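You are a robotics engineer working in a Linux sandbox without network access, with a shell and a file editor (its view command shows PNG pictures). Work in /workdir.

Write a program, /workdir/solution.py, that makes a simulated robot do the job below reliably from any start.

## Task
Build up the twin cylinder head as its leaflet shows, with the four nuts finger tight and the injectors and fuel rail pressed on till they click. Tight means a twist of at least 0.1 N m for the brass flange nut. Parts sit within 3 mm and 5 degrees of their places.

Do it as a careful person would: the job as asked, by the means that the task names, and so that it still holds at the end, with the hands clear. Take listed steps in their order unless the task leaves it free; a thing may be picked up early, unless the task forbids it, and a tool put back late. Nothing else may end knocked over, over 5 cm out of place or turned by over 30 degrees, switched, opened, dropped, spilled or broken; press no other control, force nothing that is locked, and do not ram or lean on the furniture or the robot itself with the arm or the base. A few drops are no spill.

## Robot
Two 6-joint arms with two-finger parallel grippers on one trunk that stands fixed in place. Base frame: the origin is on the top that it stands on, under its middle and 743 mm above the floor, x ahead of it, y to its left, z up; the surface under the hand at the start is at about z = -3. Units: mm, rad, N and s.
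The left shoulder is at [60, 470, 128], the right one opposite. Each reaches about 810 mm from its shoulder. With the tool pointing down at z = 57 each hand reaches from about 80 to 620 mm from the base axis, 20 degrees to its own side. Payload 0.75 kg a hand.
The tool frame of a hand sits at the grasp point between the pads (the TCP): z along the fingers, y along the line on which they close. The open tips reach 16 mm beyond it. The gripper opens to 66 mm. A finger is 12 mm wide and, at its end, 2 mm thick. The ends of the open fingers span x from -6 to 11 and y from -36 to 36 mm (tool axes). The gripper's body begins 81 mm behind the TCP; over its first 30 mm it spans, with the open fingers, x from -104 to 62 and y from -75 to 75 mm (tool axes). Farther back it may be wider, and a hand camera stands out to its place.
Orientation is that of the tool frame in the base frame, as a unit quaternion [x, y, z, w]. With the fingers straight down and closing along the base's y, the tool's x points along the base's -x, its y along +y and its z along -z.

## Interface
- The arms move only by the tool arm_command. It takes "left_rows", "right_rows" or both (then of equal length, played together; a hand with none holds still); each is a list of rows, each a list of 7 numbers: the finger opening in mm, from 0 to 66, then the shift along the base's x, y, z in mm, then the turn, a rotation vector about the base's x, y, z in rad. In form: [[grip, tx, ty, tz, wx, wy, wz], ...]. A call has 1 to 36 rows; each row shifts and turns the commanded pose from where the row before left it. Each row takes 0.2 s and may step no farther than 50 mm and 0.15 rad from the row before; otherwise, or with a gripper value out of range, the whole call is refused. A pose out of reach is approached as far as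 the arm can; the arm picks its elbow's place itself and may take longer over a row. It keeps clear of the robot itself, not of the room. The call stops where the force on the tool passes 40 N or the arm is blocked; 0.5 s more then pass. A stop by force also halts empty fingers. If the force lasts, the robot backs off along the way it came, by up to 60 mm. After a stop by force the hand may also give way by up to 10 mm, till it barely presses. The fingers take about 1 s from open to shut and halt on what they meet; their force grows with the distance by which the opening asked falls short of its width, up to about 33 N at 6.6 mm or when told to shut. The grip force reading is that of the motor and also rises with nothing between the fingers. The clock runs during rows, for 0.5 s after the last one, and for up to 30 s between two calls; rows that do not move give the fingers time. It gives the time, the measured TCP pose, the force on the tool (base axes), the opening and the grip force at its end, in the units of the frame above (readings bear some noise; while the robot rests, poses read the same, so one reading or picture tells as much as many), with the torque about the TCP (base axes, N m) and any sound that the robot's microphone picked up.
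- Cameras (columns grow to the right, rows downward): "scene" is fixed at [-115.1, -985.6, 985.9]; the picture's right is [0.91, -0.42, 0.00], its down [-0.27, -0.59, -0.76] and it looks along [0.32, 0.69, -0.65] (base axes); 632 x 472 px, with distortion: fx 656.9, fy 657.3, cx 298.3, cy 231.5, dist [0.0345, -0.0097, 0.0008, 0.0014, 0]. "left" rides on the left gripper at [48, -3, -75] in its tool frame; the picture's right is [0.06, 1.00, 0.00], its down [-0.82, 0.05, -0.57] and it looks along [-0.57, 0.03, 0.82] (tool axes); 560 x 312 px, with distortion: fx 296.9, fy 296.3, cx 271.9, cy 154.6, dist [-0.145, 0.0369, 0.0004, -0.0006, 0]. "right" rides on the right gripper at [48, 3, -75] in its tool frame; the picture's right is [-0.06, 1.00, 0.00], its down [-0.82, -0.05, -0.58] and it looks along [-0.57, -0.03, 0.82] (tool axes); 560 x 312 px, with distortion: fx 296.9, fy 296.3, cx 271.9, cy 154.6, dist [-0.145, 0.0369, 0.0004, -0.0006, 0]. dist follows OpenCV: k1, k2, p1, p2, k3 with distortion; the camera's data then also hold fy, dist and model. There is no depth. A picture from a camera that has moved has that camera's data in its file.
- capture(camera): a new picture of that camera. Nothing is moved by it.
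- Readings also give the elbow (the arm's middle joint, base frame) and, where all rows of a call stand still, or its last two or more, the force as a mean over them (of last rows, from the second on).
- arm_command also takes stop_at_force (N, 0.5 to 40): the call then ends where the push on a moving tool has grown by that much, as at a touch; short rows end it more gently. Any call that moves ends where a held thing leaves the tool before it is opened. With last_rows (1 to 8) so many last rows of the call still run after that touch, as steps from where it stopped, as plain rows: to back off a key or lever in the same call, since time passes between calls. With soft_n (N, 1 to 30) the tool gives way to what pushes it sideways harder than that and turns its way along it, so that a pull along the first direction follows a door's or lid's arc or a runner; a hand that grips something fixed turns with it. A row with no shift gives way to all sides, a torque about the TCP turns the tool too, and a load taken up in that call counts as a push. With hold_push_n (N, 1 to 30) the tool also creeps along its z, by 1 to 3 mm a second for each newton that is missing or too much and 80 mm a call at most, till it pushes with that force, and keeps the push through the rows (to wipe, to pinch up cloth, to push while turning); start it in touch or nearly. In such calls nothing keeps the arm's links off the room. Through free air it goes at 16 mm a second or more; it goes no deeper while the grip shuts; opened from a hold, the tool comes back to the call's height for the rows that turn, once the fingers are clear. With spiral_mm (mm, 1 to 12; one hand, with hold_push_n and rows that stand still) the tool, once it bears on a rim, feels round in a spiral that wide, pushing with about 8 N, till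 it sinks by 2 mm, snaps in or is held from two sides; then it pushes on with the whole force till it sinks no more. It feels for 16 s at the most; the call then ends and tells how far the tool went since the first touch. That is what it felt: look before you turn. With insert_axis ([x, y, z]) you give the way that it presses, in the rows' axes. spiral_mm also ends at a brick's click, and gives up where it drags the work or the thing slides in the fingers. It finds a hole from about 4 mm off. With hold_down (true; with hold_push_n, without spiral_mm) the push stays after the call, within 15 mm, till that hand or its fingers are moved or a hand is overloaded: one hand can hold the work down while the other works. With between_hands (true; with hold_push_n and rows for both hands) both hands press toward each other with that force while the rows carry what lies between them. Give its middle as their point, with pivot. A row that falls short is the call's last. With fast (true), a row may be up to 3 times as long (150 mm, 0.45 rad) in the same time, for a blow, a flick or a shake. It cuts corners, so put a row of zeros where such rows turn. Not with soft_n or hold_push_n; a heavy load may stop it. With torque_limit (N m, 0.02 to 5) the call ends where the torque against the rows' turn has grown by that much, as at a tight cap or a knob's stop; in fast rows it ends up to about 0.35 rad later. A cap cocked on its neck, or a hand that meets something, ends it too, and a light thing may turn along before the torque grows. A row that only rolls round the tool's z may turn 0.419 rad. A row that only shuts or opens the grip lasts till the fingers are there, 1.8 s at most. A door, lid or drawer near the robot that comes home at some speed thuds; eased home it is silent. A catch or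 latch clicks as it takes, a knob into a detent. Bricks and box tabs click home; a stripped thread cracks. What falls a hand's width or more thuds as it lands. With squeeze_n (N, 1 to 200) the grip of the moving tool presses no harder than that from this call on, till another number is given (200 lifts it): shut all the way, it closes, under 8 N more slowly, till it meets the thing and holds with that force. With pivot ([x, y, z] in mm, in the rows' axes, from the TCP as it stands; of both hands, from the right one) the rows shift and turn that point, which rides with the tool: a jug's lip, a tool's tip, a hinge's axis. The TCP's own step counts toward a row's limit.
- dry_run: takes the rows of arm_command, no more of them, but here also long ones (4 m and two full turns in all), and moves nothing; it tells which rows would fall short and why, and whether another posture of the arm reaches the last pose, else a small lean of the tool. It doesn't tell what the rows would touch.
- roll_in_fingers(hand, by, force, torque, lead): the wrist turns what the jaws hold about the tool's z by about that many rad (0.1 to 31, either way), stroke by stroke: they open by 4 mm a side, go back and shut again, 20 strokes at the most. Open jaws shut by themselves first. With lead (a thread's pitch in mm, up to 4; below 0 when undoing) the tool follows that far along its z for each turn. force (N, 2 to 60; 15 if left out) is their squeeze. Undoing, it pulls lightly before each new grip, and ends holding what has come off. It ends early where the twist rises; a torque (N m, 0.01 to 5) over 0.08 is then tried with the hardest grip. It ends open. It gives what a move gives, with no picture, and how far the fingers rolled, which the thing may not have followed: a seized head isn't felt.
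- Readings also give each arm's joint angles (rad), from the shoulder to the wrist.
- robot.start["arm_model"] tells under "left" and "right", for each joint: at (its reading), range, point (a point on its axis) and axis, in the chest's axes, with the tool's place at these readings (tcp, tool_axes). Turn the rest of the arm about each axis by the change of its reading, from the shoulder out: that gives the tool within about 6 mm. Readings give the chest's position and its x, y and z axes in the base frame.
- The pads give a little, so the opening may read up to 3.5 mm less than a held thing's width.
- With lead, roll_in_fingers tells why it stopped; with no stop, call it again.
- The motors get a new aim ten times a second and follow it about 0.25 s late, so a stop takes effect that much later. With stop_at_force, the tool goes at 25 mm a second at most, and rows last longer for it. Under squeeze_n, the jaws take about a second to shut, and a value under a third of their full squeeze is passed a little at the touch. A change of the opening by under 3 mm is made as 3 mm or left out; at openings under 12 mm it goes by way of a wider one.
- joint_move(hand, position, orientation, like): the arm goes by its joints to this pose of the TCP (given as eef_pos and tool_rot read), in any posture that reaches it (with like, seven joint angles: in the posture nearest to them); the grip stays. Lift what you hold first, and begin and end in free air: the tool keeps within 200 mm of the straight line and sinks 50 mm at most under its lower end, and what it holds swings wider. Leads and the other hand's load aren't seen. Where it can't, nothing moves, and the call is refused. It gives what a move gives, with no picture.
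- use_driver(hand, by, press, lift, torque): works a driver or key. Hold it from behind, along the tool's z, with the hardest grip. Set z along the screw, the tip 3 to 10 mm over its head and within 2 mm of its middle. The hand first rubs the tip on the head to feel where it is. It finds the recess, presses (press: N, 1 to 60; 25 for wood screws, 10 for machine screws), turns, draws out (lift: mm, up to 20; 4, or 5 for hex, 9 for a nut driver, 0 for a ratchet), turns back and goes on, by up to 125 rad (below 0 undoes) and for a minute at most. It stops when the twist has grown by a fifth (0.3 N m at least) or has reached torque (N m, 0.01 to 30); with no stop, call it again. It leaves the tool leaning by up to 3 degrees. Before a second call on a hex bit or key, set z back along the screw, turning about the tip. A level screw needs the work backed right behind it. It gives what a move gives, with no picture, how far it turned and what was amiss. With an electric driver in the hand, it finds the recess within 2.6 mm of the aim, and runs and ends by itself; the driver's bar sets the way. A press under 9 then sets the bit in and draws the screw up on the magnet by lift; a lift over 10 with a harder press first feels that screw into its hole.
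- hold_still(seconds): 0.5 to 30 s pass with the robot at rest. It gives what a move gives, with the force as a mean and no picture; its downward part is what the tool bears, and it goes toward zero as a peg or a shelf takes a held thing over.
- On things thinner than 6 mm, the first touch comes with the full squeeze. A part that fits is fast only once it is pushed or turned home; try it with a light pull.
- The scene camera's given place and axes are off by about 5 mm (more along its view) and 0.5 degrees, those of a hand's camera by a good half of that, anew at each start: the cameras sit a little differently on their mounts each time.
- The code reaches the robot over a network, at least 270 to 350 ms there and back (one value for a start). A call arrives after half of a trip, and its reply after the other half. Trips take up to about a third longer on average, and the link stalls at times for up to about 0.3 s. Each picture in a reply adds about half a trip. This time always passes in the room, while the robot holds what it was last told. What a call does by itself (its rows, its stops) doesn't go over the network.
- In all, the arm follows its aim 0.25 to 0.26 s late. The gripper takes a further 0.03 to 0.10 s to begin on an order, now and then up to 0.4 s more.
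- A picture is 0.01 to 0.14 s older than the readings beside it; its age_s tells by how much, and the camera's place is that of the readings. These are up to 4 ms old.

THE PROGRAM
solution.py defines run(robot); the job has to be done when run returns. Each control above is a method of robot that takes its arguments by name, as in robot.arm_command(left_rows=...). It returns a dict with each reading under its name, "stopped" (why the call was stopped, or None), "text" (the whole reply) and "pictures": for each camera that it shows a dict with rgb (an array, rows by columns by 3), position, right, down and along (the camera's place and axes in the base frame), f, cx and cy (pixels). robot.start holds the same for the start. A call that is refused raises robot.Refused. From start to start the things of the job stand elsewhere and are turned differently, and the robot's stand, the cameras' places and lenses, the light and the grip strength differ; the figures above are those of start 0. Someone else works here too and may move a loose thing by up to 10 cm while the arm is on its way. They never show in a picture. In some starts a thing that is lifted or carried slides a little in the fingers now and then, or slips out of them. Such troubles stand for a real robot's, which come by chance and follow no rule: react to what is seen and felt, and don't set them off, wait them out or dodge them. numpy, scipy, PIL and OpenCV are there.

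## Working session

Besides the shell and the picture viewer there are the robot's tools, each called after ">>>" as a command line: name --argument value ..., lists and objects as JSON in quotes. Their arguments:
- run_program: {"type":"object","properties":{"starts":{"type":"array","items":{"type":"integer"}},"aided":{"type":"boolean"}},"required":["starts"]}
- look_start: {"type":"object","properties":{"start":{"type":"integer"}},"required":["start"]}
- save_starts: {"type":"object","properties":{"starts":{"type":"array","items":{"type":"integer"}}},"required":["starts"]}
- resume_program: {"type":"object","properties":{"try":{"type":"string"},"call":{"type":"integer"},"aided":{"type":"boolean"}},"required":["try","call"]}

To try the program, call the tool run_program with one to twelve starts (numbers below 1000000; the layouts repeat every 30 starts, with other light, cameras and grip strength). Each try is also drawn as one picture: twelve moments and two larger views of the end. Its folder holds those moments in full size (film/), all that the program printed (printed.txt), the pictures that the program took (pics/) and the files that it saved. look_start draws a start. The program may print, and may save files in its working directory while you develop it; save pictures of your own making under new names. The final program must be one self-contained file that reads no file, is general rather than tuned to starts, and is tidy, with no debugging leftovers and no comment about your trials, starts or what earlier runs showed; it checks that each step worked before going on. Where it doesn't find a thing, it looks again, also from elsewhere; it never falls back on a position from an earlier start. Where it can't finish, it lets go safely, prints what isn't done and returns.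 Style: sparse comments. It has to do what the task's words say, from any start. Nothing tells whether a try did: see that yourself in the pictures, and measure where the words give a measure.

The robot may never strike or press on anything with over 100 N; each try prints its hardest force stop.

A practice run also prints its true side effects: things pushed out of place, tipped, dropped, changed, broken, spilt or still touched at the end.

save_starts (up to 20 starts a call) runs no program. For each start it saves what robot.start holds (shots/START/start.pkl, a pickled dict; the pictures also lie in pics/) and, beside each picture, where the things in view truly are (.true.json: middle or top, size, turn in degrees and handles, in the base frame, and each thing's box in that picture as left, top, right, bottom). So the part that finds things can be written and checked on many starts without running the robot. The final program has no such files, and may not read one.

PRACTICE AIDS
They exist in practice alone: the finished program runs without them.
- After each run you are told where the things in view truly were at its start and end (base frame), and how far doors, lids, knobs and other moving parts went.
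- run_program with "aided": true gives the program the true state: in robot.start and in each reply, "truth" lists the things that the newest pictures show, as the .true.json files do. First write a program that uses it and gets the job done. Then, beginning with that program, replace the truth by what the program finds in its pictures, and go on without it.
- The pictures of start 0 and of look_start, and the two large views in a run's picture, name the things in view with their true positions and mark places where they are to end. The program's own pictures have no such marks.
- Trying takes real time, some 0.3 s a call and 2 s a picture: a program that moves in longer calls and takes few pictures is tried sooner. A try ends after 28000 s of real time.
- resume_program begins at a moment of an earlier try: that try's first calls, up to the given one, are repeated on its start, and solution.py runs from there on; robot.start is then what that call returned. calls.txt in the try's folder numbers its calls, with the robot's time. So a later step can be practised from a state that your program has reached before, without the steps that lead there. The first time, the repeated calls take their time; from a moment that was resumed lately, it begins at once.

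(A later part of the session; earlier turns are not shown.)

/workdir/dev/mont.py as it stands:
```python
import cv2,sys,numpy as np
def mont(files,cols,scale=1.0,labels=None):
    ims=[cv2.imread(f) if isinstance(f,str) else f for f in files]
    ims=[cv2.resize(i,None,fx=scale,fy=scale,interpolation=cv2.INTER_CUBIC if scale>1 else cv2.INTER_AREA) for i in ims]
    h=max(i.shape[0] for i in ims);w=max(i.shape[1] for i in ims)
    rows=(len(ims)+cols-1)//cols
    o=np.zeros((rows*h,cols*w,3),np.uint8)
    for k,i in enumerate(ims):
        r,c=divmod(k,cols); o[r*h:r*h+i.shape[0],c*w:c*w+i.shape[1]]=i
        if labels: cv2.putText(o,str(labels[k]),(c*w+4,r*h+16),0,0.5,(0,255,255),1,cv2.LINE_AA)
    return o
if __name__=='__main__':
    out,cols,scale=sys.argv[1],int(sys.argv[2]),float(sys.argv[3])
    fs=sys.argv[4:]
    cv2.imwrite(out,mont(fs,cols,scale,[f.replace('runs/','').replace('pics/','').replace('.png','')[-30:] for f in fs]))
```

```bash
cd /workdir && cat src/a_geom.py && cat src/e_parts.py
```

```text
"""Builds up the twin cylinder head: tappets, camshaft, caps, nuts, injectors and fuel rail."""
import collections
import contextlib
import functools
import itertools

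import cv2
import numpy as np
from scipy.spatial import ConvexHull
from scipy.spatial.transform import Rotation

# ---------------------------------------------------------------- geometry

EX, EY, EZ = np.eye(3)


def turn(axis, angle):
    """Pose turned about coordinate axis 0, 1 or 2."""
    T = np.eye(4)
    i, j = (axis + 1) % 3, (axis + 2) % 3
    T[i, i] = T[j, j] = np.cos(angle)
    T[j, i] = np.sin(angle)
    T[i, j] = -T[j, i]
    return T


def shift(x=0.0, y=0.0, z=0.0):
    T = np.eye(4)
    T[:3, 3] = x, y, z
    return T


def spin(rotvec):
    T = np.eye(4)
    T[:3, :3] = cv2.Rodrigues(np.asarray(rotvec, float))[0]
    return T


def inv(T):
    out = np.eye(4)
    out[:3, :3] = T[:3, :3].T
    out[:3, 3] = -T[:3, 3] @ T[:3, :3]
    return out


def apply(T, points):
    return np.asarray(points, float) @ T[:3, :3].T + T[:3, 3]


def norm(v):
    return np.linalg.norm(v, axis=-1)


def unit(v):
    return v / (np.linalg.norm(v, axis=-1, keepdims=True) + 1e-12)


def between(A, B):
    """Shift and rotation vector, in base axes, that lead from pose A to pose B."""
    return np.r_[B[:3, 3] - A[:3, 3], Rotation.from_matrix(B[:3, :3] @ A[:3, :3].T).as_rotvec()]


def moved(T, step):
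    out = spin(step[3:]) @ T
    out[:3, 3] = T[:3, 3] + step[:3]
    return out


def ring(radius, count, z=0.0):
    a = np.arange(count) * 2 * np.pi / count
    return np.c_[radius * np.cos(a), radius * np.sin(a), np.full(count, z)]


def grid(*axes):
    return np.stack(np.meshgrid(*axes, indexing="ij"), -1).reshape(-1, len(axes)).astype(float)


DOWN = turn(1, np.pi)

# ---------------------------------------------------------------- kinematics

SIDE = {"left": -1.0, "right": 1.0}
UPPER_ARM, ELBOW_OFFSET, FOREARM, HAND = 300.0, 59.55, 300.0, 199.8
JOINT_LOW = np.array([-2.0, -1.3, 0.45, -2.9, 0.25, -3.0])
JOINT_HIGH = np.array([2.0, 1.19, 2.75, 2.9, 2.16, 3.0])
JOINT_MID = np.array([0.8, 0.4, 1.1, 0.0, 1.6, 0.0])
SHOULDER_TORQUE = 10.2
TIP_X, TIP_Z, OPEN = 3.0, 16.0, 66.0


class Kinematics:
    """One arm: the model that its readings follow, and the true one as far as it is calibrated."""

    def __init__(self, hand, chest, mount):
        self.side = SIDE[hand]
        self.shoulder = np.array([60.0, -470.0 * self.side, chest[2]])
        self.mount = mount
        self.mat = np.float32([95, 105, 90])  # the mat's colour to this arm's camera
        x, y, z = self.shoulder
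        # kind (shift, turn, joint), axis, nominal value or joint number, spread of its error
        self.chain = [
            ("s", 0, x, 1.0), ("s", 1, y, 1.0), ("s", 2, z, 1.0), ("t", 0, 0, .004), ("t", 1, 0, .004),
            ("j", 2, 0, .04), ("t", 0, 0, .004),
            ("j", 1, 1, .015), ("s", 0, ELBOW_OFFSET, 0.5), ("s", 1, 0, 0.5), ("s", 2, UPPER_ARM, 0.7),
            ("t", 0, 0, .003), ("t", 2, 0, .003),
            ("j", 1, 2, .015), ("t", 0, 0, .003), ("s", 2, FOREARM, 0.7),
            ("j", 2, 3, .04), ("t", 0, 0, .004),
            ("j", 1, 4, .04), ("t", 0, 0, .005), ("s", 0, 0, 0.3), ("s", 1, 0, 0.3), ("s", 2, HAND, 1.0),
            ("j", 2, 5, .04)]
        self.tool_at = len(self.chain)
        self.chain += [("s", a, 0, 2.0) for a in range(3)] + [("t", a, 0, .004) for a in range(3)]
        # After the chain's errors come each joint's gain error and its sag under gravity.
        self.spread = np.r_[[c[3] for c in self.chain], [.004] * 6, [1e-5, .006, .005, .001, .0015, 1e-5]]
        self.error = np.zeros(len(self.spread))
        self.joint_rows = [i for i, c in enumerate(self.chain) if c[0] == "j"]

    def frames(self, q):
        """Elbow, wrist and tool as the readings have them."""
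        s = self.side
        elbow = shift(*self.shoulder) @ turn(2, s * q[0]) @ turn(1, q[1]) @ shift(ELBOW_OFFSET, 0, UPPER_ARM)
        wrist = elbow @ turn(1, q[2]) @ shift(z=FOREARM)
        return elbow, wrist, wrist @ turn(2, s * q[3]) @ turn(1, q[4]) @ turn(2, s * q[5]) @ shift(z=HAND)

    def read_pose(self, q):
        return self.frames(q)[2]

    def read_joints(self, T):
        """Joint readings for one pose as read, or for many."""
        x, y, z = np.moveaxis(T[..., :3, 3] - HAND * T[..., :3, 2] - self.shoulder, -1, 0)
        upper, crank = np.hypot(ELBOW_OFFSET, UPPER_ARM), np.arctan2(ELBOW_OFFSET, UPPER_ARM)
        c = np.clip((x * x + y * y + z * z - upper ** 2 - FOREARM ** 2) / (2 * upper * FOREARM), -0.84, 0.97)
        bend, heading = np.arccos(c), np.arctan2(y, x)
        lift = np.arctan2(np.hypot(x, y), z) - np.arctan2(FOREARM * np.sin(bend), upper + FOREARM * c)
        M = Rotation.from_euler("zy", -np.stack([heading, lift + bend], -1)).as_matrix() @ T[..., :3, :3]
        s = self.side
        return np.stack([s * heading, lift - crank, bend + crank, s * np.arctan2(M[..., 1, 2], M[..., 0, 2]),
                         np.arccos(np.clip(M[..., 2, 2], -1, 1)), s * np.arctan2(M[..., 2, 1], -M[..., 2, 0])], -1)

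    def strain(self, T):
        """How awkward each of these true poses is; infinite where it is out of reach."""
        q = self.read_joints(T) - self.error[self.joint_rows]
        room = (np.minimum(q - JOINT_LOW, JOINT_HIGH - q) / [0.3, 0.1, 0.3, 1.2, 0.3, 0.3]).min(-1)
        stretch = np.maximum(0.9 - q[..., 2], 0)  # a nearly straight arm holds its height badly
        return np.where(room > 0.1, 3 * np.maximum(1 - room, 0) ** 2 + 30 * stretch ** 2, np.inf)

    def overload(self, T, weight):
        """By how many N m the shoulder is too weak to lift a weight at each of these true poses."""
        lift = self.read_joints(T)[..., 1]
        elbow = ELBOW_OFFSET * np.cos(lift) + UPPER_ARM * np.sin(lift)
        tool, wrist = (norm(T[..., :2, 3] - back * T[..., :2, 2] - self.shoulder[:2]) for back in (0, HAND))
        torque = (0.5 * tool + 1.1 * wrist + 0.9 * elbow) / 120 + weight * tool / 1000
        return np.maximum(torque - SHOULDER_TORQUE, 0) * (weight > 0)

    def loads(self, q):
        """Each joint's load under gravity, near 1 with the arm stretched out."""
        elbow, wrist, tool = self.frames(np.r_[0, q[1:]])
        e, w = elbow[0, 3] - self.shoulder[0], wrist[0, 3] - self.shoulder[0]
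        g = w + 100 * tool[0, 2]
        pull = np.array([-tool[1, 2], tool[0, 2], 0])
        return np.array([0, (g + .6 * w + .9 * e) / 900, (g + .6 * w - 1.6 * e) / 480, self.side * wrist[:3, 2] @ pull,
                         (wrist @ turn(2, self.side * q[3]))[:3, 1] @ pull, 0])

    def true_poses(self, q, twists=False):
        """True tool and camera; on request also how the camera moves with each error."""
        n, load = len(self.chain), self.loads(q)
        true_q = q + self.error[n:n + 6] * (q - JOINT_MID) + self.error[n + 6:] * load
        T, ways, origins = np.eye(4), np.zeros((n, 3)), np.zeros((n, 3))
        for i, (kind, axis, value, _) in enumerate(self.chain):
            if i == self.tool_at:
                tool, T = T, T @ shift(*self.mount[:3, 3])
            sign = self.side if kind == "j" and axis == 2 else 1.0
            amount = sign * ((true_q[value] if kind == "j" else value) + self.error[i])
            ways[i], origins[i] = sign * T[:3, axis], T[:3, 3]
            T = shift(*(amount * ways[i])) @ T if kind == "s" else T @ turn(axis, amount)
        camera = T @ shift(*-self.mount[:3, 3]) @ self.mount
        if not twists:
            return tool, camera
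        slides = np.array([[c[0] == "s"] for c in self.chain])
        tw = np.where(slides, np.c_[ways, 0 * ways], np.c_[np.cross(origins, ways), ways])
        joints = tw[self.joint_rows]
        return tool, camera, np.vstack([tw, joints * (q - JOINT_MID)[:, None], joints * load[:, None]])

    def true_pose(self, q):
        return self.true_poses(q)[0]

    def solve(self, T, rounds=4):
        """Joint readings at which the tool truly has pose T, or comes near it."""
        aim = T
        for _ in range(rounds):
            q = self.read_joints(aim)
            aim = T @ inv(self.true_pose(q)) @ self.read_pose(q)
        return np.clip(self.read_joints(aim), JOINT_LOW, JOINT_HIGH)

    def raised(self, q, height, reach):
        """The same posture with the tool at least so high and the wrist no farther out than reach."""
        _, wrist, tool = self.frames(q)
        rise = max(height - tool[2, 3], 0)
        x, y, z = wrist[:3, 3] - self.shoulder
        inward = max(1 - min(reach, np.sqrt(max(594 ** 2 - (z + rise) ** 2, 0))) / np.hypot(x, y), 0)
        change = self.read_joints(shift(-inward * x, -inward * y, rise) @ tool) - q
        return np.clip(q + (change + np.pi) % (2 * np.pi) - np.pi, JOINT_LOW, JOINT_HIGH)

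    def jacobian(self, q):
        here = self.read_pose(q)
        return np.array([between(here, self.read_pose(q + 1e-5 * e)) for e in np.eye(6)]).T / 1e-5


# ---------------------------------------------------------------- the parts

Grip = collections.namedtuple("Grip", "pose width cost seats")
QUARTER = np.pi / 2
CAM_HEIGHT, STUD_TOP, STUD_X, PEDESTAL_Y = 28.7, 55.0, 23.1, 94.0
PORT_X, PORT_Y, PORT_Z = MARKS[-1]
BORES = (-58.9, -21.0, 21.0, 58.9)


def rod(radius, start, end, sides=24):
    return apply(turn(1, QUARTER), lathe((radius, start), (radius, end), sides=sides))


def both(*values):
    return sorted({sign * value for value in values for sign in (1, -1)})


def block(x, y, z, chamfer):
    """Corners of a box with these half sizes and all its edges chamfered."""
    return np.vstack([grid(*[both(half) for half in np.array([x, y, z]) - chamfer * (1 - way)]) for way in np.eye(3)])


def head_shape(size):
    solids = [grid(both(49.4), both(111), [-67, 0]), grid([-95.4, -49], both(69), [-67, PORT_Z]),
              grid([-103, 69], both(133), [-DECK_HEIGHT, -67])]
    for y in both(PEDESTAL_Y):
        solids.append(grid(both(31), [y - 8.3, y + 8.3], [0, CAM_HEIGHT]))
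        solids += [lathe((4, CAM_HEIGHT), (4, STUD_TOP), sides=8) + [x, y, 0] for x in both(STUD_X)]
    return Shape(size, [(solid, STEEL) for solid in solids], spacing=8)


def cradle_shape(size):
    vees = [grid([x - 6, x + 6], both(24), [0, 44]) for x in both(PEDESTAL_Y)]
    return Shape(size, [(solid, STEEL) for solid in [grid(both(117), both(31), [0, 3])] + vees], spacing=8)


class Kind:
    """What a sort of part looks like, how it may lie, how it is held and where it goes."""
    name, tone, symmetry, long_axis = "", STEEL, 1, 0
    enough = 0.3  # likeness from which a fit is believed
    surround = 8.0  # width of the band round it that lacks its tone
    usual_rests, plain_rests, bench_rests = 1, 3, 3  # how many of its rests are common, told apart from afar, and used
    lying = (4, 4, 1, 0.007, 0.007, 0.1)  # how far a guess of its pose may be off: along, across, up, and about these
    entry = release = 0.0  # heights over its seat at which it meets the head, and is let go
    weight = 0.0
    play = 3.0  # how far each finger opens to let it go
    askew = 0.12  # turn from its seat, as measured, at which it is set in anew

    def __init__(self, size):
        self.size = size
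        self.entry, self.release, self.weight = size * self.entry, size * self.release, size ** 3 * self.weight
        self.twins = np.array([turn(2, 2 * np.pi * i / self.symmetry) for i in range(self.symmetry)])
        self.shape, self.seats, self.rests, self.grips = None, [], [], []

    def freedom(self, pose, spread=None):
        way = pose[:3, self.long_axis]
        return leeway(spread or self.lying, turn(2, np.arctan2(way[1], way[0]))[:3, :3])

    def add_rest(self, turned, gap=0.0):
        middle, low = apply(turned, self.shape.middle), apply(turned, self.shape.corners)[:, 2].min()
        self.rests.append(shift(-middle[0], -middle[1], gap * self.size - low) @ turned)

    def add_seat(self, x, y, z, yaw=0.0):
        self.seats.append(shift(*(self.size * np.array([x, y, z]))) @ turn(2, yaw))

    def add_grips(self, point, width, depth, leans, yaw=0.0, sway=0.0, cost=0.0, seats=False, offset=TIP_X):
        """Grips with the fingertips reaching depth beyond a point, leaned about the line on which they close."""
        base = shift(*(self.size * np.array(point))) @ turn(2, yaw) @ turn(0, sway)
        for lean, flip in itertools.product(leans, (0, np.pi)):
            pose = base @ turn(1, lean) @ DOWN @ turn(2, flip) @ shift(-offset, 0, depth - TIP_Z)
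            self.grips.append(Grip(pose, width * self.size, cost, seats))


class Tappet(Kind):
    name, symmetry, enough, entry, release = "tappet", 24, 0.4, 16.0, 5.5
    plain_rests, lying = 2, (4, 4, 1, 0.007, 0.007, 0.02)

    def __init__(self, size):
        super().__init__(size)
        self.shape = Shape(size, [(lathe((15.85, 0), (15.85, 25.5)), STEEL)], [(shift(z=26), 12.7)], 2.5)
        for tilt in 0, QUARTER, np.pi:
            self.add_rest(turn(1, tilt))
        for y in BORES:
            self.add_seat(0, y, -16)
        self.add_grips((0, 0, 18), 31.7, 5, (0, 0.2, 0.4, 0.6), seats=True)
        self.add_grips((0, 0, 14), 31.7, 5, QUARTER * np.array([0.5, 1, 1.5, 2]))


class Camshaft(Kind):
    name, surround, entry, release = "camshaft", 0.0, 16.0, -1.0
    usual_rests, bench_rests, weight, play, askew = 2, 1, 5.0, 8.0, 0.07
    lying = (4, 4, 3, 0.2, 0.03, 0.05)

    def __init__(self, size):
        super().__init__(size)
        solids = [(rod(10.45, -125, 116.3), DARK), (rod(31.5, -140.2, -124.6), DARK),
                  (rod(15.8, -108.7, -104.4), STEEL), (rod(12.5, -104.4, -84.2), STEEL),
                  (rod(15.8, -84.2, -80.2), STEEL), (rod(12.5, 85, 108.1), STEEL)]
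        for x, nose in zip(BORES, (-0.89, 0.89, -1.51, 1.51)):
            lobe = np.vstack([rod(15.75, x - 6.85, x + 6.85), rod(6.45, x - 6.85, x + 6.85) + 17 * EZ])
            solids.append((apply(turn(0, nose), lobe), STEEL))
        self.shape = Shape(size, solids, spacing=4)
        self.add_rest(turn(1, 0.078))
        self.add_rest(np.eye(4), 8)
        self.add_seat(0, 0, CAM_HEIGHT, -QUARTER)
        for (x, side), sway in itertools.product(zip(BORES, (-1, 1)), (0.38, 0.62)):
            self.add_grips((x, 0, 0), 32, 8, both(0, 0.25, 0.5), sway=side * sway, seats=True)
        for sway in both(0, 0.3):
            self.add_grips((0, 0, 0), 20.9, 7, [0], sway=sway, cost=6, seats=True)


class Cap(Kind):
    name, symmetry, enough, entry, release = "cap", 2, 0.45, STUD_TOP - CAM_HEIGHT, 10.0

    def __init__(self, size):
        super().__init__(size)
        end = lathe((8.95, 0), (8.95, 18.7))
        self.shape = Shape(size, [(np.vstack([end + 23 * EX, end - 23 * EX]), STEEL)],
                           [(shift(x, 0, 18.7), 4.55) for x in both(STUD_X)], 2.5)
        for tilt in 0, QUARTER, np.pi:
            self.add_rest(turn(0, tilt))
        for y in both(PEDESTAL_Y):
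            self.add_seat(0, y, CAM_HEIGHT)
        for sway in both(0, 0.15, 0.3):
            self.add_grips((0, 0, 14), 17.9, 6, (0, 0.2, 0.4), sway=sway, cost=12 * abs(sway), seats=abs(sway) < 0.2)
            self.add_grips((0, 0, 14), 17.9, 6, (0.6, 0.8), sway=sway, cost=4 * abs(sway))


class Nut(Kind):
    name, tone, symmetry, enough, entry, release = "nut", BRASS, 6, 0.24, 7.6, 7.6

    def __init__(self, size):
        super().__init__(size)
        solids = [(lathe((8.45, 0), (8.45, 1.2)), BRASS), (lathe((7.3, 1.2), (7.3, 12.7), sides=6), BRASS)]
        self.shape = Shape(size, solids, [(shift(z=12.7), 4.45), (DOWN, 4.45)], 1.2)
        for tilt in 0, 1.77, np.pi:
            self.add_rest(turn(0, tilt))
        for y, x in itertools.product(both(PEDESTAL_Y), both(STUD_X)):
            self.add_seat(x, y, CAM_HEIGHT + 18.7)
        self.add_grips((0, 0, 9), 12.7, 4.5, [0], seats=True, offset=0)
        self.add_grips((0, 0, 9), 12.7, 3, (0.3, 0.55, 0.785))


class Injector(Kind):
    name, tone, long_axis, enough, entry, release = "injector", GREEN, 2, 0.22, 16.0, 2.0
    usual_rests, lying = 2, (4, 4, 1.5, 0.015, 0.015, 0.1)

    def __init__(self, size):
        super().__init__(size)
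        seals = [(lathe((6.75, z - 0.9), (6.75, z + 0.9)), DARK) for z in (7, 60.9)]
        self.shape = Shape(size, [(lathe((9.7, 15.8), (10.6, 17.2), (10.6, 44.3), (8.05, 52)), GREEN),
                                  (lathe((5.15, 0), (6.6, 2), (6.6, 64.3), (5.15, 66.3)), STEEL),
                                  (grid([5, 19], both(5.45), [35.9, 47.7]), DARK)] + seals, spacing=2.5)
        for roll in both(QUARTER):
            self.add_rest(turn(1, QUARTER) @ turn(2, roll))
        for y in both(PORT_Y):
            self.add_seat(PORT_X, y, PORT_Z - 16, np.pi)
        self.add_grips((4.2, 0, 41.5), 29.6, 6, both(0, 0.25), QUARTER, seats=True)
        for skew in both(0, 0.15, 0.3):
            self.add_grips((4.2, 0, 41.5), 29.6, 6, both(0.8, 0.95, 1.15, 1.35, QUARTER, 1.9, 2.2), QUARTER + skew,
                           cost=3 * abs(skew))
            self.add_grips((0, 0, 23), 21.2, 5.5, both(1.35, QUARTER, 1.9, 2.2), QUARTER + skew, cost=1)
            self.add_grips((0, 0, 58), 13.2, 5, both(0.95, 1.25, QUARTER), QUARTER + skew, cost=5)


class Rail(Kind):
    name, tone, symmetry, entry, release = "fuel rail", RED, 2, 12.0, 2.0

    def __init__(self, size):
        super().__init__(size)
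        cups = [(lathe((11, -19.8), (11, -7)) + x * EX, RED) for x in both(PORT_Y)]
        self.shape = Shape(size, [(block(61.8, 9, 8.1, 2.6), RED), (rod(6.5, -70.2, 70.2, 6), BRASS)] + cups,
                           [(shift(x, 0, -19.8) @ DOWN, 7.3) for x in both(PORT_Y)], 3.5)
        for tilt in 1.69, 0, np.pi:
            self.add_rest(turn(0, tilt))
        self.add_seat(PORT_X, 0, 22.5, QUARTER)
        for sway in both(0, 0.12, 0.24, 0.36):
            cost = 8 * abs(sway)
            self.add_grips((0, 0, 0), 16, 4.5, both(0, 0.25, 0.5, 0.7), sway=sway - QUARTER, cost=cost, seats=not sway)
            self.add_grips((0, 0, 0), 18, 5, (0, 0.3, 0.6), sway=sway, cost=cost, seats=not sway)
```

```bash
cd /workdir && cat src/g_room.py && cat dev/full.py dev/jl.py dev/only.py dev/lg.sh dev/ed.py
```

```text
# ---------------------------------------------------------------- keeping clear, and planning moves

HOVER, PLAY = 55.0, 6.0
BLOCKED, RESTAGING = 60.0, 7.0
BODY = np.vstack([grid(both(0, 25), np.linspace(-75, 75, 7), [-81, -110]), grid([-36, 26], both(35), [-135, -160]),
                  grid([-92, -60], both(21), [-88, -150]), grid([-118], both(21), [-110, -150]),
                  grid([44, 62], both(10), [-72, -95]), ring(42, 8, -185), ring(42, 8, -225)])
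Move = collections.namedtuple("Move", "cost index arm grip source target seats")


def finger_points(gap):
    corners = finger_sections(gap)[:4]
    corners = np.concatenate([np.linspace(*corners[:2], 5), np.linspace(*corners[1:3], 3)[1:], corners[3:]])
    points = np.concatenate([corners, (corners[:, :2] + corners[:, 2:]) / 2], 1).reshape(-1, 3)
    return np.vstack([points, points * [1, -1, 1]])


def scatter(poses, points):
    return points @ poses[:, :3, :3].transpose(0, 2, 1) + poses[:, None, :3, 3]


class Part:
    def __init__(self, kind, pose):
        self.kind, self.pose = kind, pose
        self.seat, self.done = None, False  # the seat that it is in, and whether it is fast there
        self.clicks = 0  # how many had been heard before it was set in
        self.doubts = np.zeros((len(SIDE), len(kind.grips)))  # extra cost of grips that went wrong

    @property
    def middle(self):
        return apply(self.pose, self.kind.shape.middle)


class Room:
    """Height maps: of what is surely there, and of what may be there as no picture shows the mat behind it."""

    def __init__(self, survey, parts, shoulders):
        self.bench, self.bare = survey.head.bench, survey.bare
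        self.xy = ROOM_LOW + CELL * np.stack(np.indices(self.bare.shape), -1)
        self.carved = self.carve(survey.pictures)
        self.fixed = np.full(self.bare.shape, self.bench, np.float32)
        self.draw(self.fixed, survey.casting, survey.head.pose)
        self.draw(self.fixed, cradle_shape(survey.head.size), survey.cradle)
        for radius, height in (47, 60), (22, 600):
            self.fixed[norm(self.xy) < radius] = height
        for shoulder in shoulders:
            self.fixed[(np.abs(self.xy - shoulder[:2] + [20, 0]) < [130, 110]).all(2)] = self.bench + 2
            for radius, height in (95, 25), (72, 85), (55, 400):
                self.fixed[norm(self.xy - shoulder[:2]) < radius] = height
        self.bulky = self.bench
        self.update(parts)
        self.carved[(grow(self.sure, 10) > self.bench + 1) & (self.carved < 70)] = self.bench
        self.carved[grow(self.fixed, 14) > self.bench + 1] = self.bench
        self.bulky = grow(-grow(-self.carved, 30), 24) - 45
        self.update(parts)

    def carve(self, pictures):
        spots = self.xy[::2, ::2].reshape(-1, 2)
        heights = np.where(self.bare[::2, ::2].ravel(), 0, 300).astype(np.float32)
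        for level, picture in itertools.product((12, 25, 40, 60, 85, 115, 150, 200, 250), pictures):
            unsure = np.flatnonzero(heights > level)
            above = picture.eye[2] - self.bench
            if above > level + 20:
                behind = picture.eye[:2] + (spots[unsure] - picture.eye[:2]) * above / (above - level)
                mat = sample(picture.tones[MAT], picture.project(np.c_[behind, np.full(len(behind), self.bench)]))
                heights[unsure[(mat > 250) & (self.bare[cells(behind)] > 0)]] = level
        heights = heights.reshape(self.bare[::2, ::2].shape).repeat(2, 0).repeat(2, 1)
        # Tall things are stands that lean back from their front foot.
        x = self.xy[..., 0]
        behind_foot = x - np.maximum.accumulate(np.where(self.bare, x, -np.inf), 0)
        return (self.bench + np.minimum(heights, np.maximum(45, 3 * behind_foot))).astype(np.float32)

    def draw(self, heights, shape, pose):
        rows, columns = cells(apply(pose, shape.corners))
        box = np.s_[rows.min():rows.max() + 1, columns.min():columns.max() + 1]
        top = shape.heights(pose, self.xy[box].reshape(-1, 2))
        heights[box] = np.maximum(heights[box], top.reshape(heights[box].shape))

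    def update(self, parts):
        self.sure = self.fixed.copy()
        for part in parts:
            self.draw(self.sure, part.kind.shape, part.pose)
        maybe = np.maximum(self.sure, self.carved)
        firm = np.maximum(self.sure, self.bulky)
        self.maybe, self.near = maybe, grow(maybe, 14)
        self.finger_limits = [(firm + 0.5, BLOCKED), (grow(firm, 2), 5), (grow(firm, 4), 2), (grow(maybe, 2), 1),
                              (grow(maybe, 8), 0.5)]
        self.body_limits = [(grow(firm, 6) + 3, BLOCKED), (maybe, 10), (self.near + 8, 3), (grow(maybe, 30) + 16, 0.7)]

    def taken(self, points):
        """The share of these points that lie where something else is known to be."""
        return np.mean(self.maybe[cells(points)] > self.bench + 3)

    @staticmethod
    def crowding(poses, points, limits):
        """A cost for each pose that grows as these points come near anything."""
        points = scatter(poses.astype(np.float32), points.astype(np.float32))
        at = cells(points)
        return sum(cost * (points[..., 2] < heights[at]).sum(1) ** 0.25 for heights, cost in limits)

    def way_cost(self, poses, load):
        """The same for a way through the air with the fingers open or round a load."""
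        return (self.crowding(poses, BODY, self.body_limits) + self.crowding(poses, load, self.body_limits)).sum()

    def stages(self, kind, near):
        """Poses at which a part can be put down for a while: close to it, between the arms and before each."""
        spots = grid(np.arange(100, 500, 25), np.arange(-400, 401, 25))
        taken = (grow(1 - self.bare, 14) > 0) | (self.near > self.bench + 1)
        outline = kind.shape.faces[::len(kind.shape.faces) // 60 + 1, :3]
        stages = []
        for rest in kind.rests[:kind.bench_rests]:
            span = 2 * np.pi / (kind.symmetry if abs(rest[2, 2]) > 0.9 else 1)
            for yaw in np.arange(0, span - 0.01, np.pi / 6):
                poses = np.tile(shift(z=self.bench) @ turn(2, yaw) @ rest, (len(spots), 1, 1))
                poses[:, :2, 3] += spots
                poses = poses[~taken[cells(scatter(poses, outline))].any(1)]
                for anchor in [near[:2], *grid([110, 160], both(0, 50, 100)), *grid([230, 330, 430], both(220, 330))]:
                    stages += list(poses[np.argsort(norm(poses[:, :2, 3] - anchor))[:1]])
        return stages

    def grasp_costs(self, arms, kind, poses, rise, play=PLAY):
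        """The costs of setting a part down at each pose and of taking it up there, by arm, grip, pose and twin."""
        costs = np.full((2, len(arms), len(kind.grips), len(poses) * len(kind.twins)), np.inf)
        turned = (np.array(poses)[:, None] @ kind.twins).reshape(-1, 4, 4)
        for g, grip in enumerate(kind.grips):
            tools = turned @ grip.pose
            some = np.flatnonzero(tools[:, 2, 3] - 85 * tools[:, 2, 2] > self.bench + 30)
            some = some[tools[some, 2, 2] < 0.2]
            if not len(some):
                continue
            tools = tools[some]
            backed = tools @ shift(z=-HOVER)
            cost = (grip.cost + 2.5 * np.arccos(np.clip(-tools[:, 2, 2], -1, 1))
                    + self.crowding(tools, finger_points(grip.width + 2 * play), self.finger_limits)
                    + np.maximum(*(self.crowding(T, BODY, self.body_limits) for T in (tools, backed))))
            for a, arm in enumerate(arms):
                strain = np.max([arm.kin.strain(T) for T in (tools, shift(z=rise) @ tools)], 0)
                costs[:, a, g, some] = cost + strain + np.outer((5, 20), arm.kin.overload(tools, kind.weight))
        return costs.reshape(2, len(arms), len(kind.grips), len(poses), -1)

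    def plan(self, arms, part, goals, perches):
        """The first move of the best way to bring a part to one of the goals, regripping it where needed."""
        kind = part.kind
        picks = self.grasp_costs(arms, kind, [part.pose], 30)[1, :, :, 0] + part.doubts[..., None]
        places = self.grasp_costs(arms, kind, goals, kind.entry - kind.release + 6, kind.play)[0]
        places[:, [not grip.seats for grip in kind.grips]] = np.inf
        targets, ahead = list(goals), np.zeros(len(goals))
        if (picks.min(2) + places.min((2, 3))).min() > picks.min() + places.min() + RESTAGING:
            stages = self.stages(kind, part.middle) + perches
            drops, takes = self.grasp_costs(arms, kind, stages, 30)
            places = np.concatenate([places, drops], 2)
            detour = RESTAGING + np.array([norm(stage[:3, 3] - part.middle) for stage in stages]) / 500
            targets, ahead = targets + stages, np.r_[ahead, np.full(len(stages), np.inf)]
            for _ in range(4):
                ahead[len(goals):] = (takes.min(3) + (places.min(3) + ahead).min(2, keepdims=True)).min((0, 1)) + detour
        total = picks.min(2)[..., None] + places.min(3) + ahead
        a, g, t = np.unravel_index(total.argmin(), total.shape)
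        return Move(total.min(), (a, g), arms[a], kind.grips[g], part.pose @ kind.twins[picks[a, g].argmin()],
                    targets[t] @ kind.twins[places[a, g, t].argmin()], t < len(goals))


SC=[0]
def f1(v): return '['+' '.join(f'{x:.1f}' for x in v)+']'
def pose6(T): d=between(np.eye(4),T); return f1(d[:3])+f1(np.degrees(d[3:]))
def tru(part,frame=None):
    tr=[t for t in RB[0].truth or [] if t['name'].endswith(part.kind.name)]
    if not tr: return ''
    t=min(tr,key=lambda t:norm(t['centre']-part.middle)); return f"truth-mine {f1(t['centre']-part.middle)} tilt {t['tilt']} yaw {t['yaw']}"
def hook(cls,name,after=None,before=None):
    f=getattr(cls,name)
    def g(s,*a,**k):
        if before: before(s,*a,**k)
        try: r=f(s,*a,**k)
        except Setback as e:
            if not hasattr(e,'told'): e.told=1; D('SETBACK in',name,':',e)
            raise
        if after: after(s,r,*a,**k)
        return r
    setattr(cls,name,g)
_locate=locate
def locate(*a,**k):
    r=_locate(*a,**k); SC[0]=r[0]; return r
_look=Arm.look
def look(s):
    p=_look(s); s.last=p; TAG('',camera=p.camera,tool=p.tool,gap=p.gap,mat=s.kin.mat,size=JOB[0].head.size if JOB[0].head.state is not None else 1); return p
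Arm.look=look
def shown(j,part,tag): TAG(tag,kind=type(part.kind).__name__,pose=part.pose); return f'{likeness(part.kind.shape,j.arm.last,part.pose):.2f}'
def hp(j,T): return f1(apply(inv(j.head.pose),T[:3,3])/j.head.size)
def save(): pickle.dump(LOG,open('log.pkl','wb'))
hook(Job,'__init__',lambda j,r,robot:(JOB.__setitem__(0,j),RB.__setitem__(0,robot)))
hook(Job,'explore',lambda j,r:(D('HEAD',f1(j.head.state*[1,1,1,57.3,100]),'pics',len(j.head.pictures),'missing',[j.missing(k) for k in j.kinds]),TAG('explored',state=j.head.state,err=[a.kin.error for a in j.arms]),keep_world(j)))
hook(Job,'install',lambda j,r,k,s:D('DONE',k.name),lambda j,k,s:D('== install',k.name,hp(j,s)))
_install=Job.install
Job.install=lambda j,k,s: any(p.done and np.array_equal(p.seat,s) for p in j.parts) or _install(j,k,s)
hook(Job,'choose',lambda j,r,k,s:D('plan',r[1].arm.hand,f'cost {r[1].cost:.0f} grip {r[1].index[1]}','from',f1(r[0].middle),'SEAT' if r[1].seats else 'stage '+f1(r[1].target[:3,3])))
hook(Job,'seek',lambda j,r,k,n:D('seek',k.name,f1(n),'missing',j.missing(k),f1(j.parts[-1].middle),f'up {j.parts[-1].pose[2,2]:.1f}'))
hook(Job,'adopt',None,lambda j,k,found,e:j.room and D(' found',' '.join(f'{s:.2f}@{apply(T,k.shape.middle)[0]:.0f},{apply(T,k.shape.middle)[1]:.0f}/{T[2,2]:.0f}' for s,T in found[:6])))
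hook(Job,'spot',lambda j,r,p,reach:D(' spot',shown(j,p,'spot'),f1(p.middle-j._m),f'z {apply(p.pose,p.kind.shape.corners)[:,2].min()-j.head.bench:.1f}',tru(p)),lambda j,p,reach:setattr(j,'_m',p.middle))
hook(Job,'pick',None,lambda j,p,m:setattr(j,'_move',m))
def felt(tag): return lambda j,r,p,*a:D(' '+tag,shown(j,p,tag),f'gap {j.arm.gap-j._move.grip.width:.1f}',pose6(j.held@j._move.grip.pose),'at',hp(j,p.pose),tru(p))
hook(Job,'feel',felt('feel')); hook(Job,'grasp',felt('grasp'))
hook(Job,'sink',lambda j,r,p,t,rise:D(' sink',r,hp(j,j.arm.pose@j.held),RB[0].reply.get(j.arm.hand+'_force','')))
_seated=locate_seated
def locate_seated(kind,picture,seat):
    s,T=_seated(kind,picture,seat); j=JOB[0]; m=shift(*kind.shape.middle); r=between(seat@m,T@m); p=Part(kind,T)
    D(' misfit',shown(j,p,'misfit'),f1(r[:3]@j.head.pose[:3,:3]),f1(np.degrees(r[3:]@j.head.pose[:3,:3])),tru(p)); return s,T
hook(Arm,'press',lambda a,r,F:D('  press',f1(F),hp(JOB[0],a.pose),'gap',a.gap))
hook(Arm,'twist',lambda a,r,ang,*x,**k:ang>0 and D('  twist',f'q6 {a.q[5]:.2f}',hp(JOB[0],a.pose),'gap',a.gap,'STOP' if r else '',[t['centre'][2] for t in RB[0].truth or [] if 'nut' in t['name'] and norm(t['centre']-a.pose[:3,3])<25]))
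hook(Job,'sight_nut',lambda j,r,p:D(' sight',shown(j,p,'sight'),f1(p.pose[:3,3]-p.seat[:3,3]),f'yaw {np.degrees(np.arctan2(p.pose[1,0],p.pose[0,0]))%60:.0f}',tru(p)))
for n in ('lower','bring','start_nut','run_down','inspect','click_home','recover','travel','let_go','carry'): hook(Job,n)
_run=run
def resumed(robot):
    j=restore(robot)
    if j is None: return _run(robot)
    if 'experiment' in globals(): return experiment(j)
    j.explore=lambda: None; globals()['Job']=lambda robot: j; _run(robot)
def run(robot): guarded(resumed,robot)
# joint log: jl.py RUN hand from to
import sys; sys.path.insert(0,'/workdir/dev')
from rp import *
run,h,a,b=sys.argv[1:5]; L=load(run); CK=pickle.load(open(glob.glob('/workdir/runs/'+run)[0]+'/ckpt.pkl','rb'))
kin=Kinematics(h,next(e for e in L if e)[2]['chest position'],np.eye(4))
for i in range(int(a),int(b)):
    r=L[i][2]
    if h+'_rows' not in L[i][1]: continue
    q=np.delete(r[h+'_joint angles'],2); rows=np.array(L[i][1][h+'_rows']); T=kin.read_pose(q)
    tau=kin.jacobian(q).T@np.r_[np.array(r[h+'_force'])/1000,r[h+'_moment']]
    aim0=CK[i-1]['arms'][h=='right']['aim']; C=kin.read_pose(aim0-JOINT_SAG*kin.loads(aim0))
    for row in rows: C=moved(C,row[1:])
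    a1=kin.read_joints(C); a1=a1+JOINT_SAG*kin.loads(a1); a2=CK[i]['arms'][h=='right']['aim'] if i in CK else a1
    print(i,len(rows),rows[:,1:4].sum(0).round(0),(1e3*q[[1,2,4]]).round(),'q-aim',(1e3*(q-a1))[[1,2,4]].round(),'learn',(1e3*(a2-a1))[[1,2,4]].round(),f'l {kin.loads(q)[1]:.2f} r {norm((T[:3,3]-kin.shoulder)[:2]):.0f} z {T[2,3]:.0f} tau {tau[1]:.1f}',(r['stopped'] or '')[8:17])
ONLY=('camshaft',)
_inst2=Job.install
Job.install=lambda j,k,s: k.name in ONLY and _inst2(j,k,s)
#!/bin/bash
# lg.sh RUN 'from regex' ['to regex'] : part of dev.txt
awk -v a="$2" -v b="${3:-NEVER}" '$0~a{on=1} on&&$0~b{exit} on' /workdir/runs/$1/dev.txt | sed -E 's/^\[([0-9]+) t=([0-9]+) r=[0-9]+\]/\1/; s/truth-mine/tm/; s/-?\b0\.0\b/0/g' | cut -c1-170
def sub(f,a,b):
    f='/workdir/'+f; s=open(f).read(); assert s.count(a)==1,(f,s.count(a),a); open(f,'w').write(s.replace(a,b))
def span(f,a,b,new):
    f='/workdir/'+f; s=open(f).read(); assert s.count(a)==1,(f,s.count(a),a); i=s.index(a); j=s.index(b,i+1) if b else len(s); open(f,'w').write(s[:i]+new+s[j:])
```

```bash
cd /workdir && cat src/d_shape.py && cat dev/rp.py dev/wrap.py
```

```text
# ---------------------------------------------------------------- shapes, and fitting them to pictures

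def lathe(*profile, sides=24):
    """Corners of a body of revolution about z, from (radius, height) pairs."""
    return np.vstack([ring(radius, sides, z) for radius, z in profile])


class Shape:
    """Convex solids and rims of holes, sampled along their edges and over their faces."""

    def __init__(self, size, solids, rims=(), spacing=2.0):
        hulls = [ConvexHull(points * size) for points, _ in solids]
        self.planes = [np.unique(h.equations.round(4), axis=0) for h in hulls]
        self.solids = [h.points[h.vertices] for h in hulls]
        self.corners = np.vstack(self.solids)
        self.middle = (self.corners.min(0) + self.corners.max(0)) / 2
        self.radius = norm(self.corners - self.middle).max()
        edges, tones, faces, random = [], [], [], np.random.default_rng(0)
        for number, (hull, (_, tone)) in enumerate(zip(hulls, solids)):
            normals, own = hull.equations[:, :3], []
            for i, k in itertools.product(range(len(normals)), range(3)):
                other = hull.neighbors[i, k]
                if i < other and normals[i] @ normals[other] < 0.9999:
                    a, b = hull.points[np.delete(hull.simplices[i], k)]
                    count = int(norm(b - a) / spacing) + 1
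                    own += [(a + (b - a) * (n + .5) / count, (b - a) / count, normals[i], normals[other])
                            for n in range(count)]
            own = np.array(own)
            edges.append(own[self.outside(own[:, 0], number)])
            tones += [tone] * len(edges[-1])
            a, b, c = hull.points[hull.simplices].transpose(1, 0, 2)
            area = np.cumsum(norm(np.cross(b - a, c - a)) / 2)
            which = np.searchsorted(area, np.arange(0, area[-1], 2 * spacing ** 2))
            points = np.einsum("nk,knd->nd", random.dirichlet([1, 1, 1], len(which)), np.array([a, b, c])[:, which])
            faces.append(np.c_[points, normals[which], np.full(len(which), tone)][self.outside(points, number)])
        faces = np.vstack(faces)
        for T, radius in rims:
            points = apply(T, ring(radius, 20)) * size
            normal = np.tile(T[:3, 2], (20, 1))
            edges.append(np.stack([points, (np.roll(points, -1, 0) - np.roll(points, 1, 0)) / 2, normal, normal], 1))
            tones += [DARK] * 20
            if radius < 10:
                faces = faces[norm(faces[:, :3] - T[:3, 3] * size) > radius * size]
        self.edges, self.tones, self.faces = np.vstack(edges), np.array(tones), faces
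        bend = (self.edges[:, 2] * self.edges[:, 3]).sum(1)
        self.sharp = (bend < 0.75) | (bend > 0.9999)

    def outside(self, points, number):
        return np.all([(points @ p[:, :3].T + p[:, 3]).max(1) > (0.02 if n != number else -1)
                       for n, p in enumerate(self.planes)], axis=0)

    def heights(self, pose, xy):
        """Height of the shape's top over each spot."""
        top = np.full(len(xy), -np.inf)
        for planes in self.planes:
            planes = planes @ inv(pose)
            z, upper = -(xy @ planes[:, :2].T + planes[:, 3]) / (planes[:, 2] + 1e-9), planes[:, 2] > -1e-9
            high = z[:, upper].min(1)
            top = np.where(high > z[:, ~upper].max(1), np.maximum(top, high), top)
        return top

    def unhidden(self, points, eye):
        free = np.ones(len(points), bool)
        for planes in self.planes:
            near = points @ planes[:, :3].T + planes[:, 3] + 0.1
            rate = (eye - points) @ planes[:, :3].T
            crossing = -near / (rate + 1e-9)
            free &= np.where(rate < 0, crossing, 0).max(1) > np.where(rate < 0, 1, crossing).min(1)
        return free

    def seen_edges(self, picture, pose):
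        """Points, steps and weights of the edge pieces that a picture would show."""
        eye = apply(inv(pose), picture.eye)
        views = unit(eye - self.edges[:, :1])
        facing = (self.edges[:, 2:] * views).sum(2)
        front = facing > 0
        lit = (front & ((2 * facing[..., None] * self.edges[:, 2:] - views) @ pose[2, :3] > 0.2)).any(1)
        shown = np.flatnonzero((front[:, 0] != front[:, 1]) | (front[:, 0] & self.sharp))
        shown = shown[self.unhidden(self.edges[shown, 0], eye)]
        return self.edges[shown, 0], self.edges[shown, 1], np.where(lit | (self.tones != STEEL), 1, 0.3)[shown]

    def seen_faces(self, picture, pose):
        """Points, tones and weights of the surface; metal shows its tone only where it mirrors the lights."""
        eye = apply(inv(pose), picture.eye)
        points, normals, tones = self.faces[:, :3], self.faces[:, 3:6], self.faces[:, 6].astype(int)
        views = unit(eye - points)
        facing = (views * normals).sum(1)
        lit = (2 * facing[:, None] * normals - views) @ pose[2, :3] > 0.3
        weights = facing * np.where(lit, 1, np.array([0.02, 0.3, 0.3, 1, 1])[tones]) * np.where(tones == DARK, 0.4, 1)
        shown = np.flatnonzero(facing > 0.3)
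        shown = shown[self.unhidden(points[shown], eye)]
        return points[shown], tones[shown], weights[shown]


def trace(picture, pose, points, steps):
    """Pixels, normals and lengths of edge pieces."""
    uv = picture.project(apply(pose, points))
    along = picture.project(apply(pose, points + 0.1 * steps)) - uv
    return uv, unit(along)[:, ::-1] * [1, -1], 10 * norm(along)


def agreement(shape, picture, pose, shifts=np.zeros((1, 3)), slack=1, most=400):
    """How well a picture shows the shape at each shifted pose (0 to 1)."""
    points, steps, worth = shape.seen_edges(picture, pose)
    _, normals, lengths = trace(picture, pose, points, steps)
    ways = np.round(np.arctan2(normals[:, 1], normals[:, 0]) * WAYS / np.pi).astype(int) % WAYS
    faces, tones, weights = shape.seen_faces(picture, pose)
    maps, shares = evidence(picture, slack), []
    height, width = picture.clear.shape
    for spots, layers, weight in (faces, WAYS + tones, weights), (points, ways, worth * lengths):
        some = np.searchsorted(np.cumsum(weight), (np.arange(most) + 0.5) * weight.sum() / most)
        some, weight = np.unique(some[some < len(spots)], return_counts=True)
        spots = apply(pose, spots[some])
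        uv = picture.project(spots)
        slope = np.stack([picture.project(spots + e) - uv for e in np.eye(3)], -1).astype(np.float32)
        u, v = ((uv[:, i, None] + 0.5 + slope[:, i] @ shifts.T).astype(np.int32) for i in (0, 1))
        cells = np.clip(v, 0, height - 1) * width + np.clip(u, 0, width - 1)
        in_view = weight @ picture.clear.ravel()[cells] / most
        shares.append(weight @ maps.ravel()[cells + layers[some, None] * height * width] / 255 / most
                      / np.maximum(in_view, 0.3))
    return shares[1] * (0.25 + 0.75 * shares[0])


def edge_offsets(picture, uv, normals, reach):
    """Distance and contrast of the likeliest edge along each normal."""
    offsets = np.arange(-reach - 1, reach + 1.01, 0.5)
    at = uv[:, None] + normals[:, None] * offsets[:, None]
    side = (normals[:, ::-1] * [1, -1])[:, None]
    values = sum(sample(picture.smooth, at + s * side) for s in (-1, 0, 1)) / 3
    slope = norm(values[:, 2:] - values[:, :-2]) / (values.mean((1, 2))[:, None] + 40)
    offsets = offsets[1:-1]
    peak = np.pad((slope[:, 1:-1] >= slope[:, :-2]) & (slope[:, 1:-1] > slope[:, 2:]), ((0, 0), (1, 1)))
    peak &= sample(picture.clear, at[:, 1:-1]) > 0.99
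    merit = peak * slope / (slope + 0.15) * np.exp(-(offsets / reach) ** 2)
    rows, best = np.arange(len(uv)), np.clip(merit.argmax(1), 1, len(offsets) - 2)
    a, b, c = (slope[rows, best + i] for i in (-1, 0, 1))
    return offsets[best] + 0.25 * np.clip((c - a) / (2 * b - a - c + 1e-9), -1, 1), b * peak[rows, best]


def crispness(shape, picture, pose):
    """The share of the shape's edges in view that lie right on an edge of the picture."""
    points, steps, worth = shape.seen_edges(picture, pose)
    uv, normals, lengths = trace(picture, pose, points, steps)
    miss, contrast = edge_offsets(picture, uv, normals, 3)
    weights = worth * lengths * sample(picture.clear, uv)
    return weights @ (np.minimum(contrast / 0.12, 1) * np.exp(-miss ** 2 / 2)) / (weights.sum() + 1e-6)


def leeway(spread, axes=np.eye(3)):
    """Columns of the moves by which a pose may be off: along three axes and about them."""
    return np.kron(np.eye(2), axes) * spread


def refine(shape, picture, pose, freedom, reaches=(5, 4, 3, 2, 2)):
    """Move a pose, within its freedom, till the shape's edges lie on the picture's."""
    total = np.zeros(freedom.shape[1])
    for reach in reaches:
        middle = apply(pose, shape.middle)
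        points, steps, worth = shape.seen_edges(picture, pose)
        uv, normals, lengths = trace(picture, pose, points, steps)
        misses, contrast = edge_offsets(picture, uv, normals, reach)
        points = apply(pose, points)
        slope = np.stack([((picture.project(points + 0.01 * e) - uv) * normals).sum(1) for e in np.eye(3)], 1) * 100
        rows = np.c_[slope, np.cross(points - middle, slope)] @ freedom
        weights = worth * lengths * np.minimum(contrast / 0.15, 1) ** 2
        weights /= 10 + weights.sum() / 20
        step = 0 * total
        for width in (0.8 * reach, 0.5 * reach, 0.35 * reach):
            weighted = rows.T * weights / (1 + ((misses - rows @ step) / width) ** 2) ** 2
            step = np.linalg.solve(weighted @ rows + np.eye(len(total)), weighted @ misses - total)
        total += step
        step = freedom @ step
        pose = shift(*(middle + step[:3])) @ spin(step[3:]) @ shift(*-middle) @ pose
    return pose


def search(shape, picture, poses, reach, ways, keep=2):
    """The likeliest of these poses, each shifted along one or two ways by up to reach."""
    scale = picture.focal[0] / norm(apply(poses[0], shape.middle) - picture.eye)
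    slack = int(np.clip(max(shape.radius / 25, reach / 12) * scale + 0.5, 1, 3))
    pace = 1.2 * slack / scale
    shifts = grid(*[pace * np.arange(-int(reach / pace), int(reach / pace) + 1)] * len(ways)) @ ways
    shifts = shifts[norm(shifts) <= reach]
    found = []
    for pose in poses:
        scores = agreement(shape, picture, pose, shifts, slack, 120) * (1 - 0.05 * (norm(shifts) / reach) ** 2)
        found.append((scores.max(), shift(*shifts[scores.argmax()]) @ pose))
    return [pose for _, pose in sorted(found, key=lambda f: -f[0])[:keep]]


# replay helpers for full runs: pics(run) -> {call: Picture with .info}
import sys,glob,pickle; sys.path.insert(0,'/workdir/dev')
from sol import *
from mont import mont
np.set_printoptions(precision=2,suppress=True,linewidth=200)
class K: pass
_kinds={}
def kind_of(name,size):
    key=(name,round(size,3))
    if key not in _kinds: _kinds[key]=globals()[name](size)
    return _kinds[key]
def load(run): return pickle.load(open(glob.glob('/workdir/runs/'+run)[0]+'/log.pkl','rb'))
def pic(L,i):
    name,args,r,info=L[i]; d=dict(r['pictures'][args['camera']]); d['rgb']=cv2.imdecode(d['rgb'],1)[...,::-1]
    p=Picture(d); p.kin=K(); p.kin.mat=info['mat']; p.camera,p.tool,p.gap=info['camera'],info['tool'],info['gap']; p.mask_fingers(); p.info=info; p.truth=r.get('truth')
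    if 'kind' in info: p.kind=kind_of(info['kind'],info['size']); p.pose=info['pose']
    return p
def draw(p,shape,poses,size=400,pad=25):
    uv=p.project(apply(poses[-1],shape.corners)); lo=np.clip(uv.min(0)-pad,0,[550,300]).astype(int); hi=np.clip(uv.max(0)+pad,lo+8,[560,312]).astype(int)
    sc=size/max(hi-lo); im=cv2.resize(np.ascontiguousarray(p.rgb[lo[1]:hi[1],lo[0]:hi[0],::-1]),None,fx=sc,fy=sc,interpolation=cv2.INTER_CUBIC); im=(255*(im/255)**.7).astype(np.uint8)
    for T,col in zip(poses[::-1],[(255,255,0),(255,0,255)]):
        for u in (p.project(apply(T,shape.seen_edges(p,T)[0]))-lo+.5)*sc-.5: cv2.circle(im,tuple(np.clip(u,-999,9999).round().astype(int).tolist()),1 if size>250 else 0,col,-1)
    return im
if __name__=='__main__':
    cols,size=int(sys.argv[1]),int(sys.argv[2]); ims,names=[],[]
    for a in sys.argv[3:]:
        if '_' in a: L=load(a); continue
        p=pic(L,int(a)); names.append(a+' '+p.info['tag'])
        ims.append(draw(p,p.kind.shape,[p.pose],size) if 'kind' in p.info else cv2.resize((255*(p.rgb[...,::-1]/255)**.7).astype(np.uint8),None,fx=size/560,fy=size/560,interpolation=cv2.INTER_AREA))
    cv2.imwrite('/workdir/v/a.jpg',mont(ims,cols,1,names))
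import pickle, time, traceback, sys, os, io, glob
np.set_printoptions(precision=2,suppress=True,linewidth=200)
_dev=open('dev.txt','w')
LOG=[]; TRUTH={}; T0=time.time(); NOW=[0]; JOB=[None]; RB=[None]; CK={}; WORLD=[None]
def D(*a):
    print(f'[{len(LOG)-1} t={NOW[0]:.0f} r={time.time()-T0:.0f}]',*[round(float(x),2) if isinstance(x,(float,np.floating)) else x for x in a],file=_dev,flush=True)
def TAG(tag,**k): LOG[-1][3].update(tag=tag,**k)
def freeze(obj,shared):
    ids={id(v):k for k,v in shared.items()}
    class P(pickle.Pickler):
        def persistent_id(s,o):
            if isinstance(o,type) and globals().get(o.__name__) is o: return 'c'+o.__name__
            return ids.get(id(o))
    b=io.BytesIO(); P(b).dump(obj); return b.getvalue()
def thaw(data,shared):
    class U(pickle.Unpickler):
        def persistent_load(s,k): return shared[k] if k in shared else globals()[k[1:]]
    return U(io.BytesIO(data)).load()
def snapshot(j):
    return dict(world=WORLD[0],arms=[{k:np.copy(v) if isinstance(v,np.ndarray) else v for k,v in a.__dict__.items() if k not in('robot','kin','last')} for a in j.arms],arm=j.arms.index(j.arm),
        rest=freeze({k:v for k,v in j.__dict__.items() if k not in('robot','arms','arm','head','kinds','survey','room')},shared_of(j)))
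def shared_of(j): return {**{f'k{i}':k for i,k in enumerate(j.kinds)},**{f'a{i}':a for i,a in enumerate(j.arms)}}
def key(r): return np.r_[r['left_joint angles'],r['right_joint angles']]
def restore(robot):
    """The job as it was after the call that robot.start comes from, or None at a true start."""
    if robot.start.get('t',0)<1: return None
    best=[]
    for f in sorted(glob.glob('/workdir/runs/*/ckpt.pkl')):
        for n,c in pickle.load(open(f,'rb')).items(): best.append((abs(c['t']-robot.start['t'])*.01+np.abs(c['key']-key(robot.start)).sum(),len(best),f,n,c))
        best=[min(best)] if best else []
    d,_,f,n,c=best[0]; LOG[:0]=[None]*n; D('RESUMED',f,n,d)
    j=Job.__new__(Job); j.robot=robot; w=thaw(open(c['world'],'rb').read(),{}); WORLD[0]=c['world']
    j.head=w['head']; j.arms=[Arm.__new__(Arm) for _ in range(2)]
    for a,s,k in zip(j.arms,c['arms'],w['kins']): a.__dict__.update(s); a.robot=robot; a.kin=k; clicks=a.clicks; a.note(robot.start); a.clicks=clicks
    j.arm=j.arms[c['arm']]; j.survey=Survey(j.head,w['pictures']); j.kinds=[k(j.head.size) for k in (Tappet,Camshaft,Cap,Nut,Injector,Rail)]
    j.parts=thaw(w['parts'],shared_of(j)); j.phantoms=[]; JOB[0]=j; RB[0]=robot; j.room=None
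    j.map_room()
    j.__dict__.update(thaw(c['rest'],shared_of(j)))
    return j
class Proxy:
    def __init__(s,robot):
        s._r=robot; s.start=robot.start; s.Refused=robot.Refused; s.truth=robot.start.get('truth'); s.reply=robot.start
        LOG.append(('start',{},s.pack(robot.start),{}))
    def pack(s,r):
        r=dict(r); r['pictures']={c:{**p,'rgb':cv2.imencode('.png',p['rgb'][...,::-1])[1]} for c,p in r.get('pictures',{}).items()}; return r
    def __getattr__(s,n):
        def f(**k):
            if WORLD[0] and 'left_joint angles' in s.reply: CK[len(LOG)-1]=dict(snapshot(JOB[0]),t=s.reply['t'],key=key(s.reply))
            r=s.reply=getattr(s._r,n)(**k)
            LOG.append((n,k,s.pack(r),{})); NOW[0]=r.get('t',NOW[0]); s.truth=r.get('truth')
            ex={a:b for a,b in r.items() if not a.startswith(('left_','right_','chest','left joints','right joints','stopped in')) and a not in('t','text','truth','pictures','taken','stops so far') and b is not None}
            if ex and 'torque grew' not in str(ex): D('  !',str(ex).replace('; the commanded pose is now the measured one','')[:190])
            return r
        return f
def keep_world(j):
    os.makedirs('/workdir/cache/w',exist_ok=True); WORLD[0]=f'/workdir/cache/w/{int(time.time())}_{os.getpid()}.pkl'
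    open(WORLD[0],'wb').write(freeze(dict(head=j.head,kins=[a.kin for a in j.arms],pictures=j.survey.pictures,parts=freeze(j.parts,shared_of(j))),{})); D('world',WORLD[0])
def guarded(fn,robot):
    try: fn(Proxy(robot))
    except Exception: D(traceback.format_exc()); print(traceback.format_exc()[-400:])
    D('end cpu',time.process_time())
    pickle.dump(LOG,open('log.pkl','wb')); pickle.dump(CK,open('ckpt.pkl','wb'))
```

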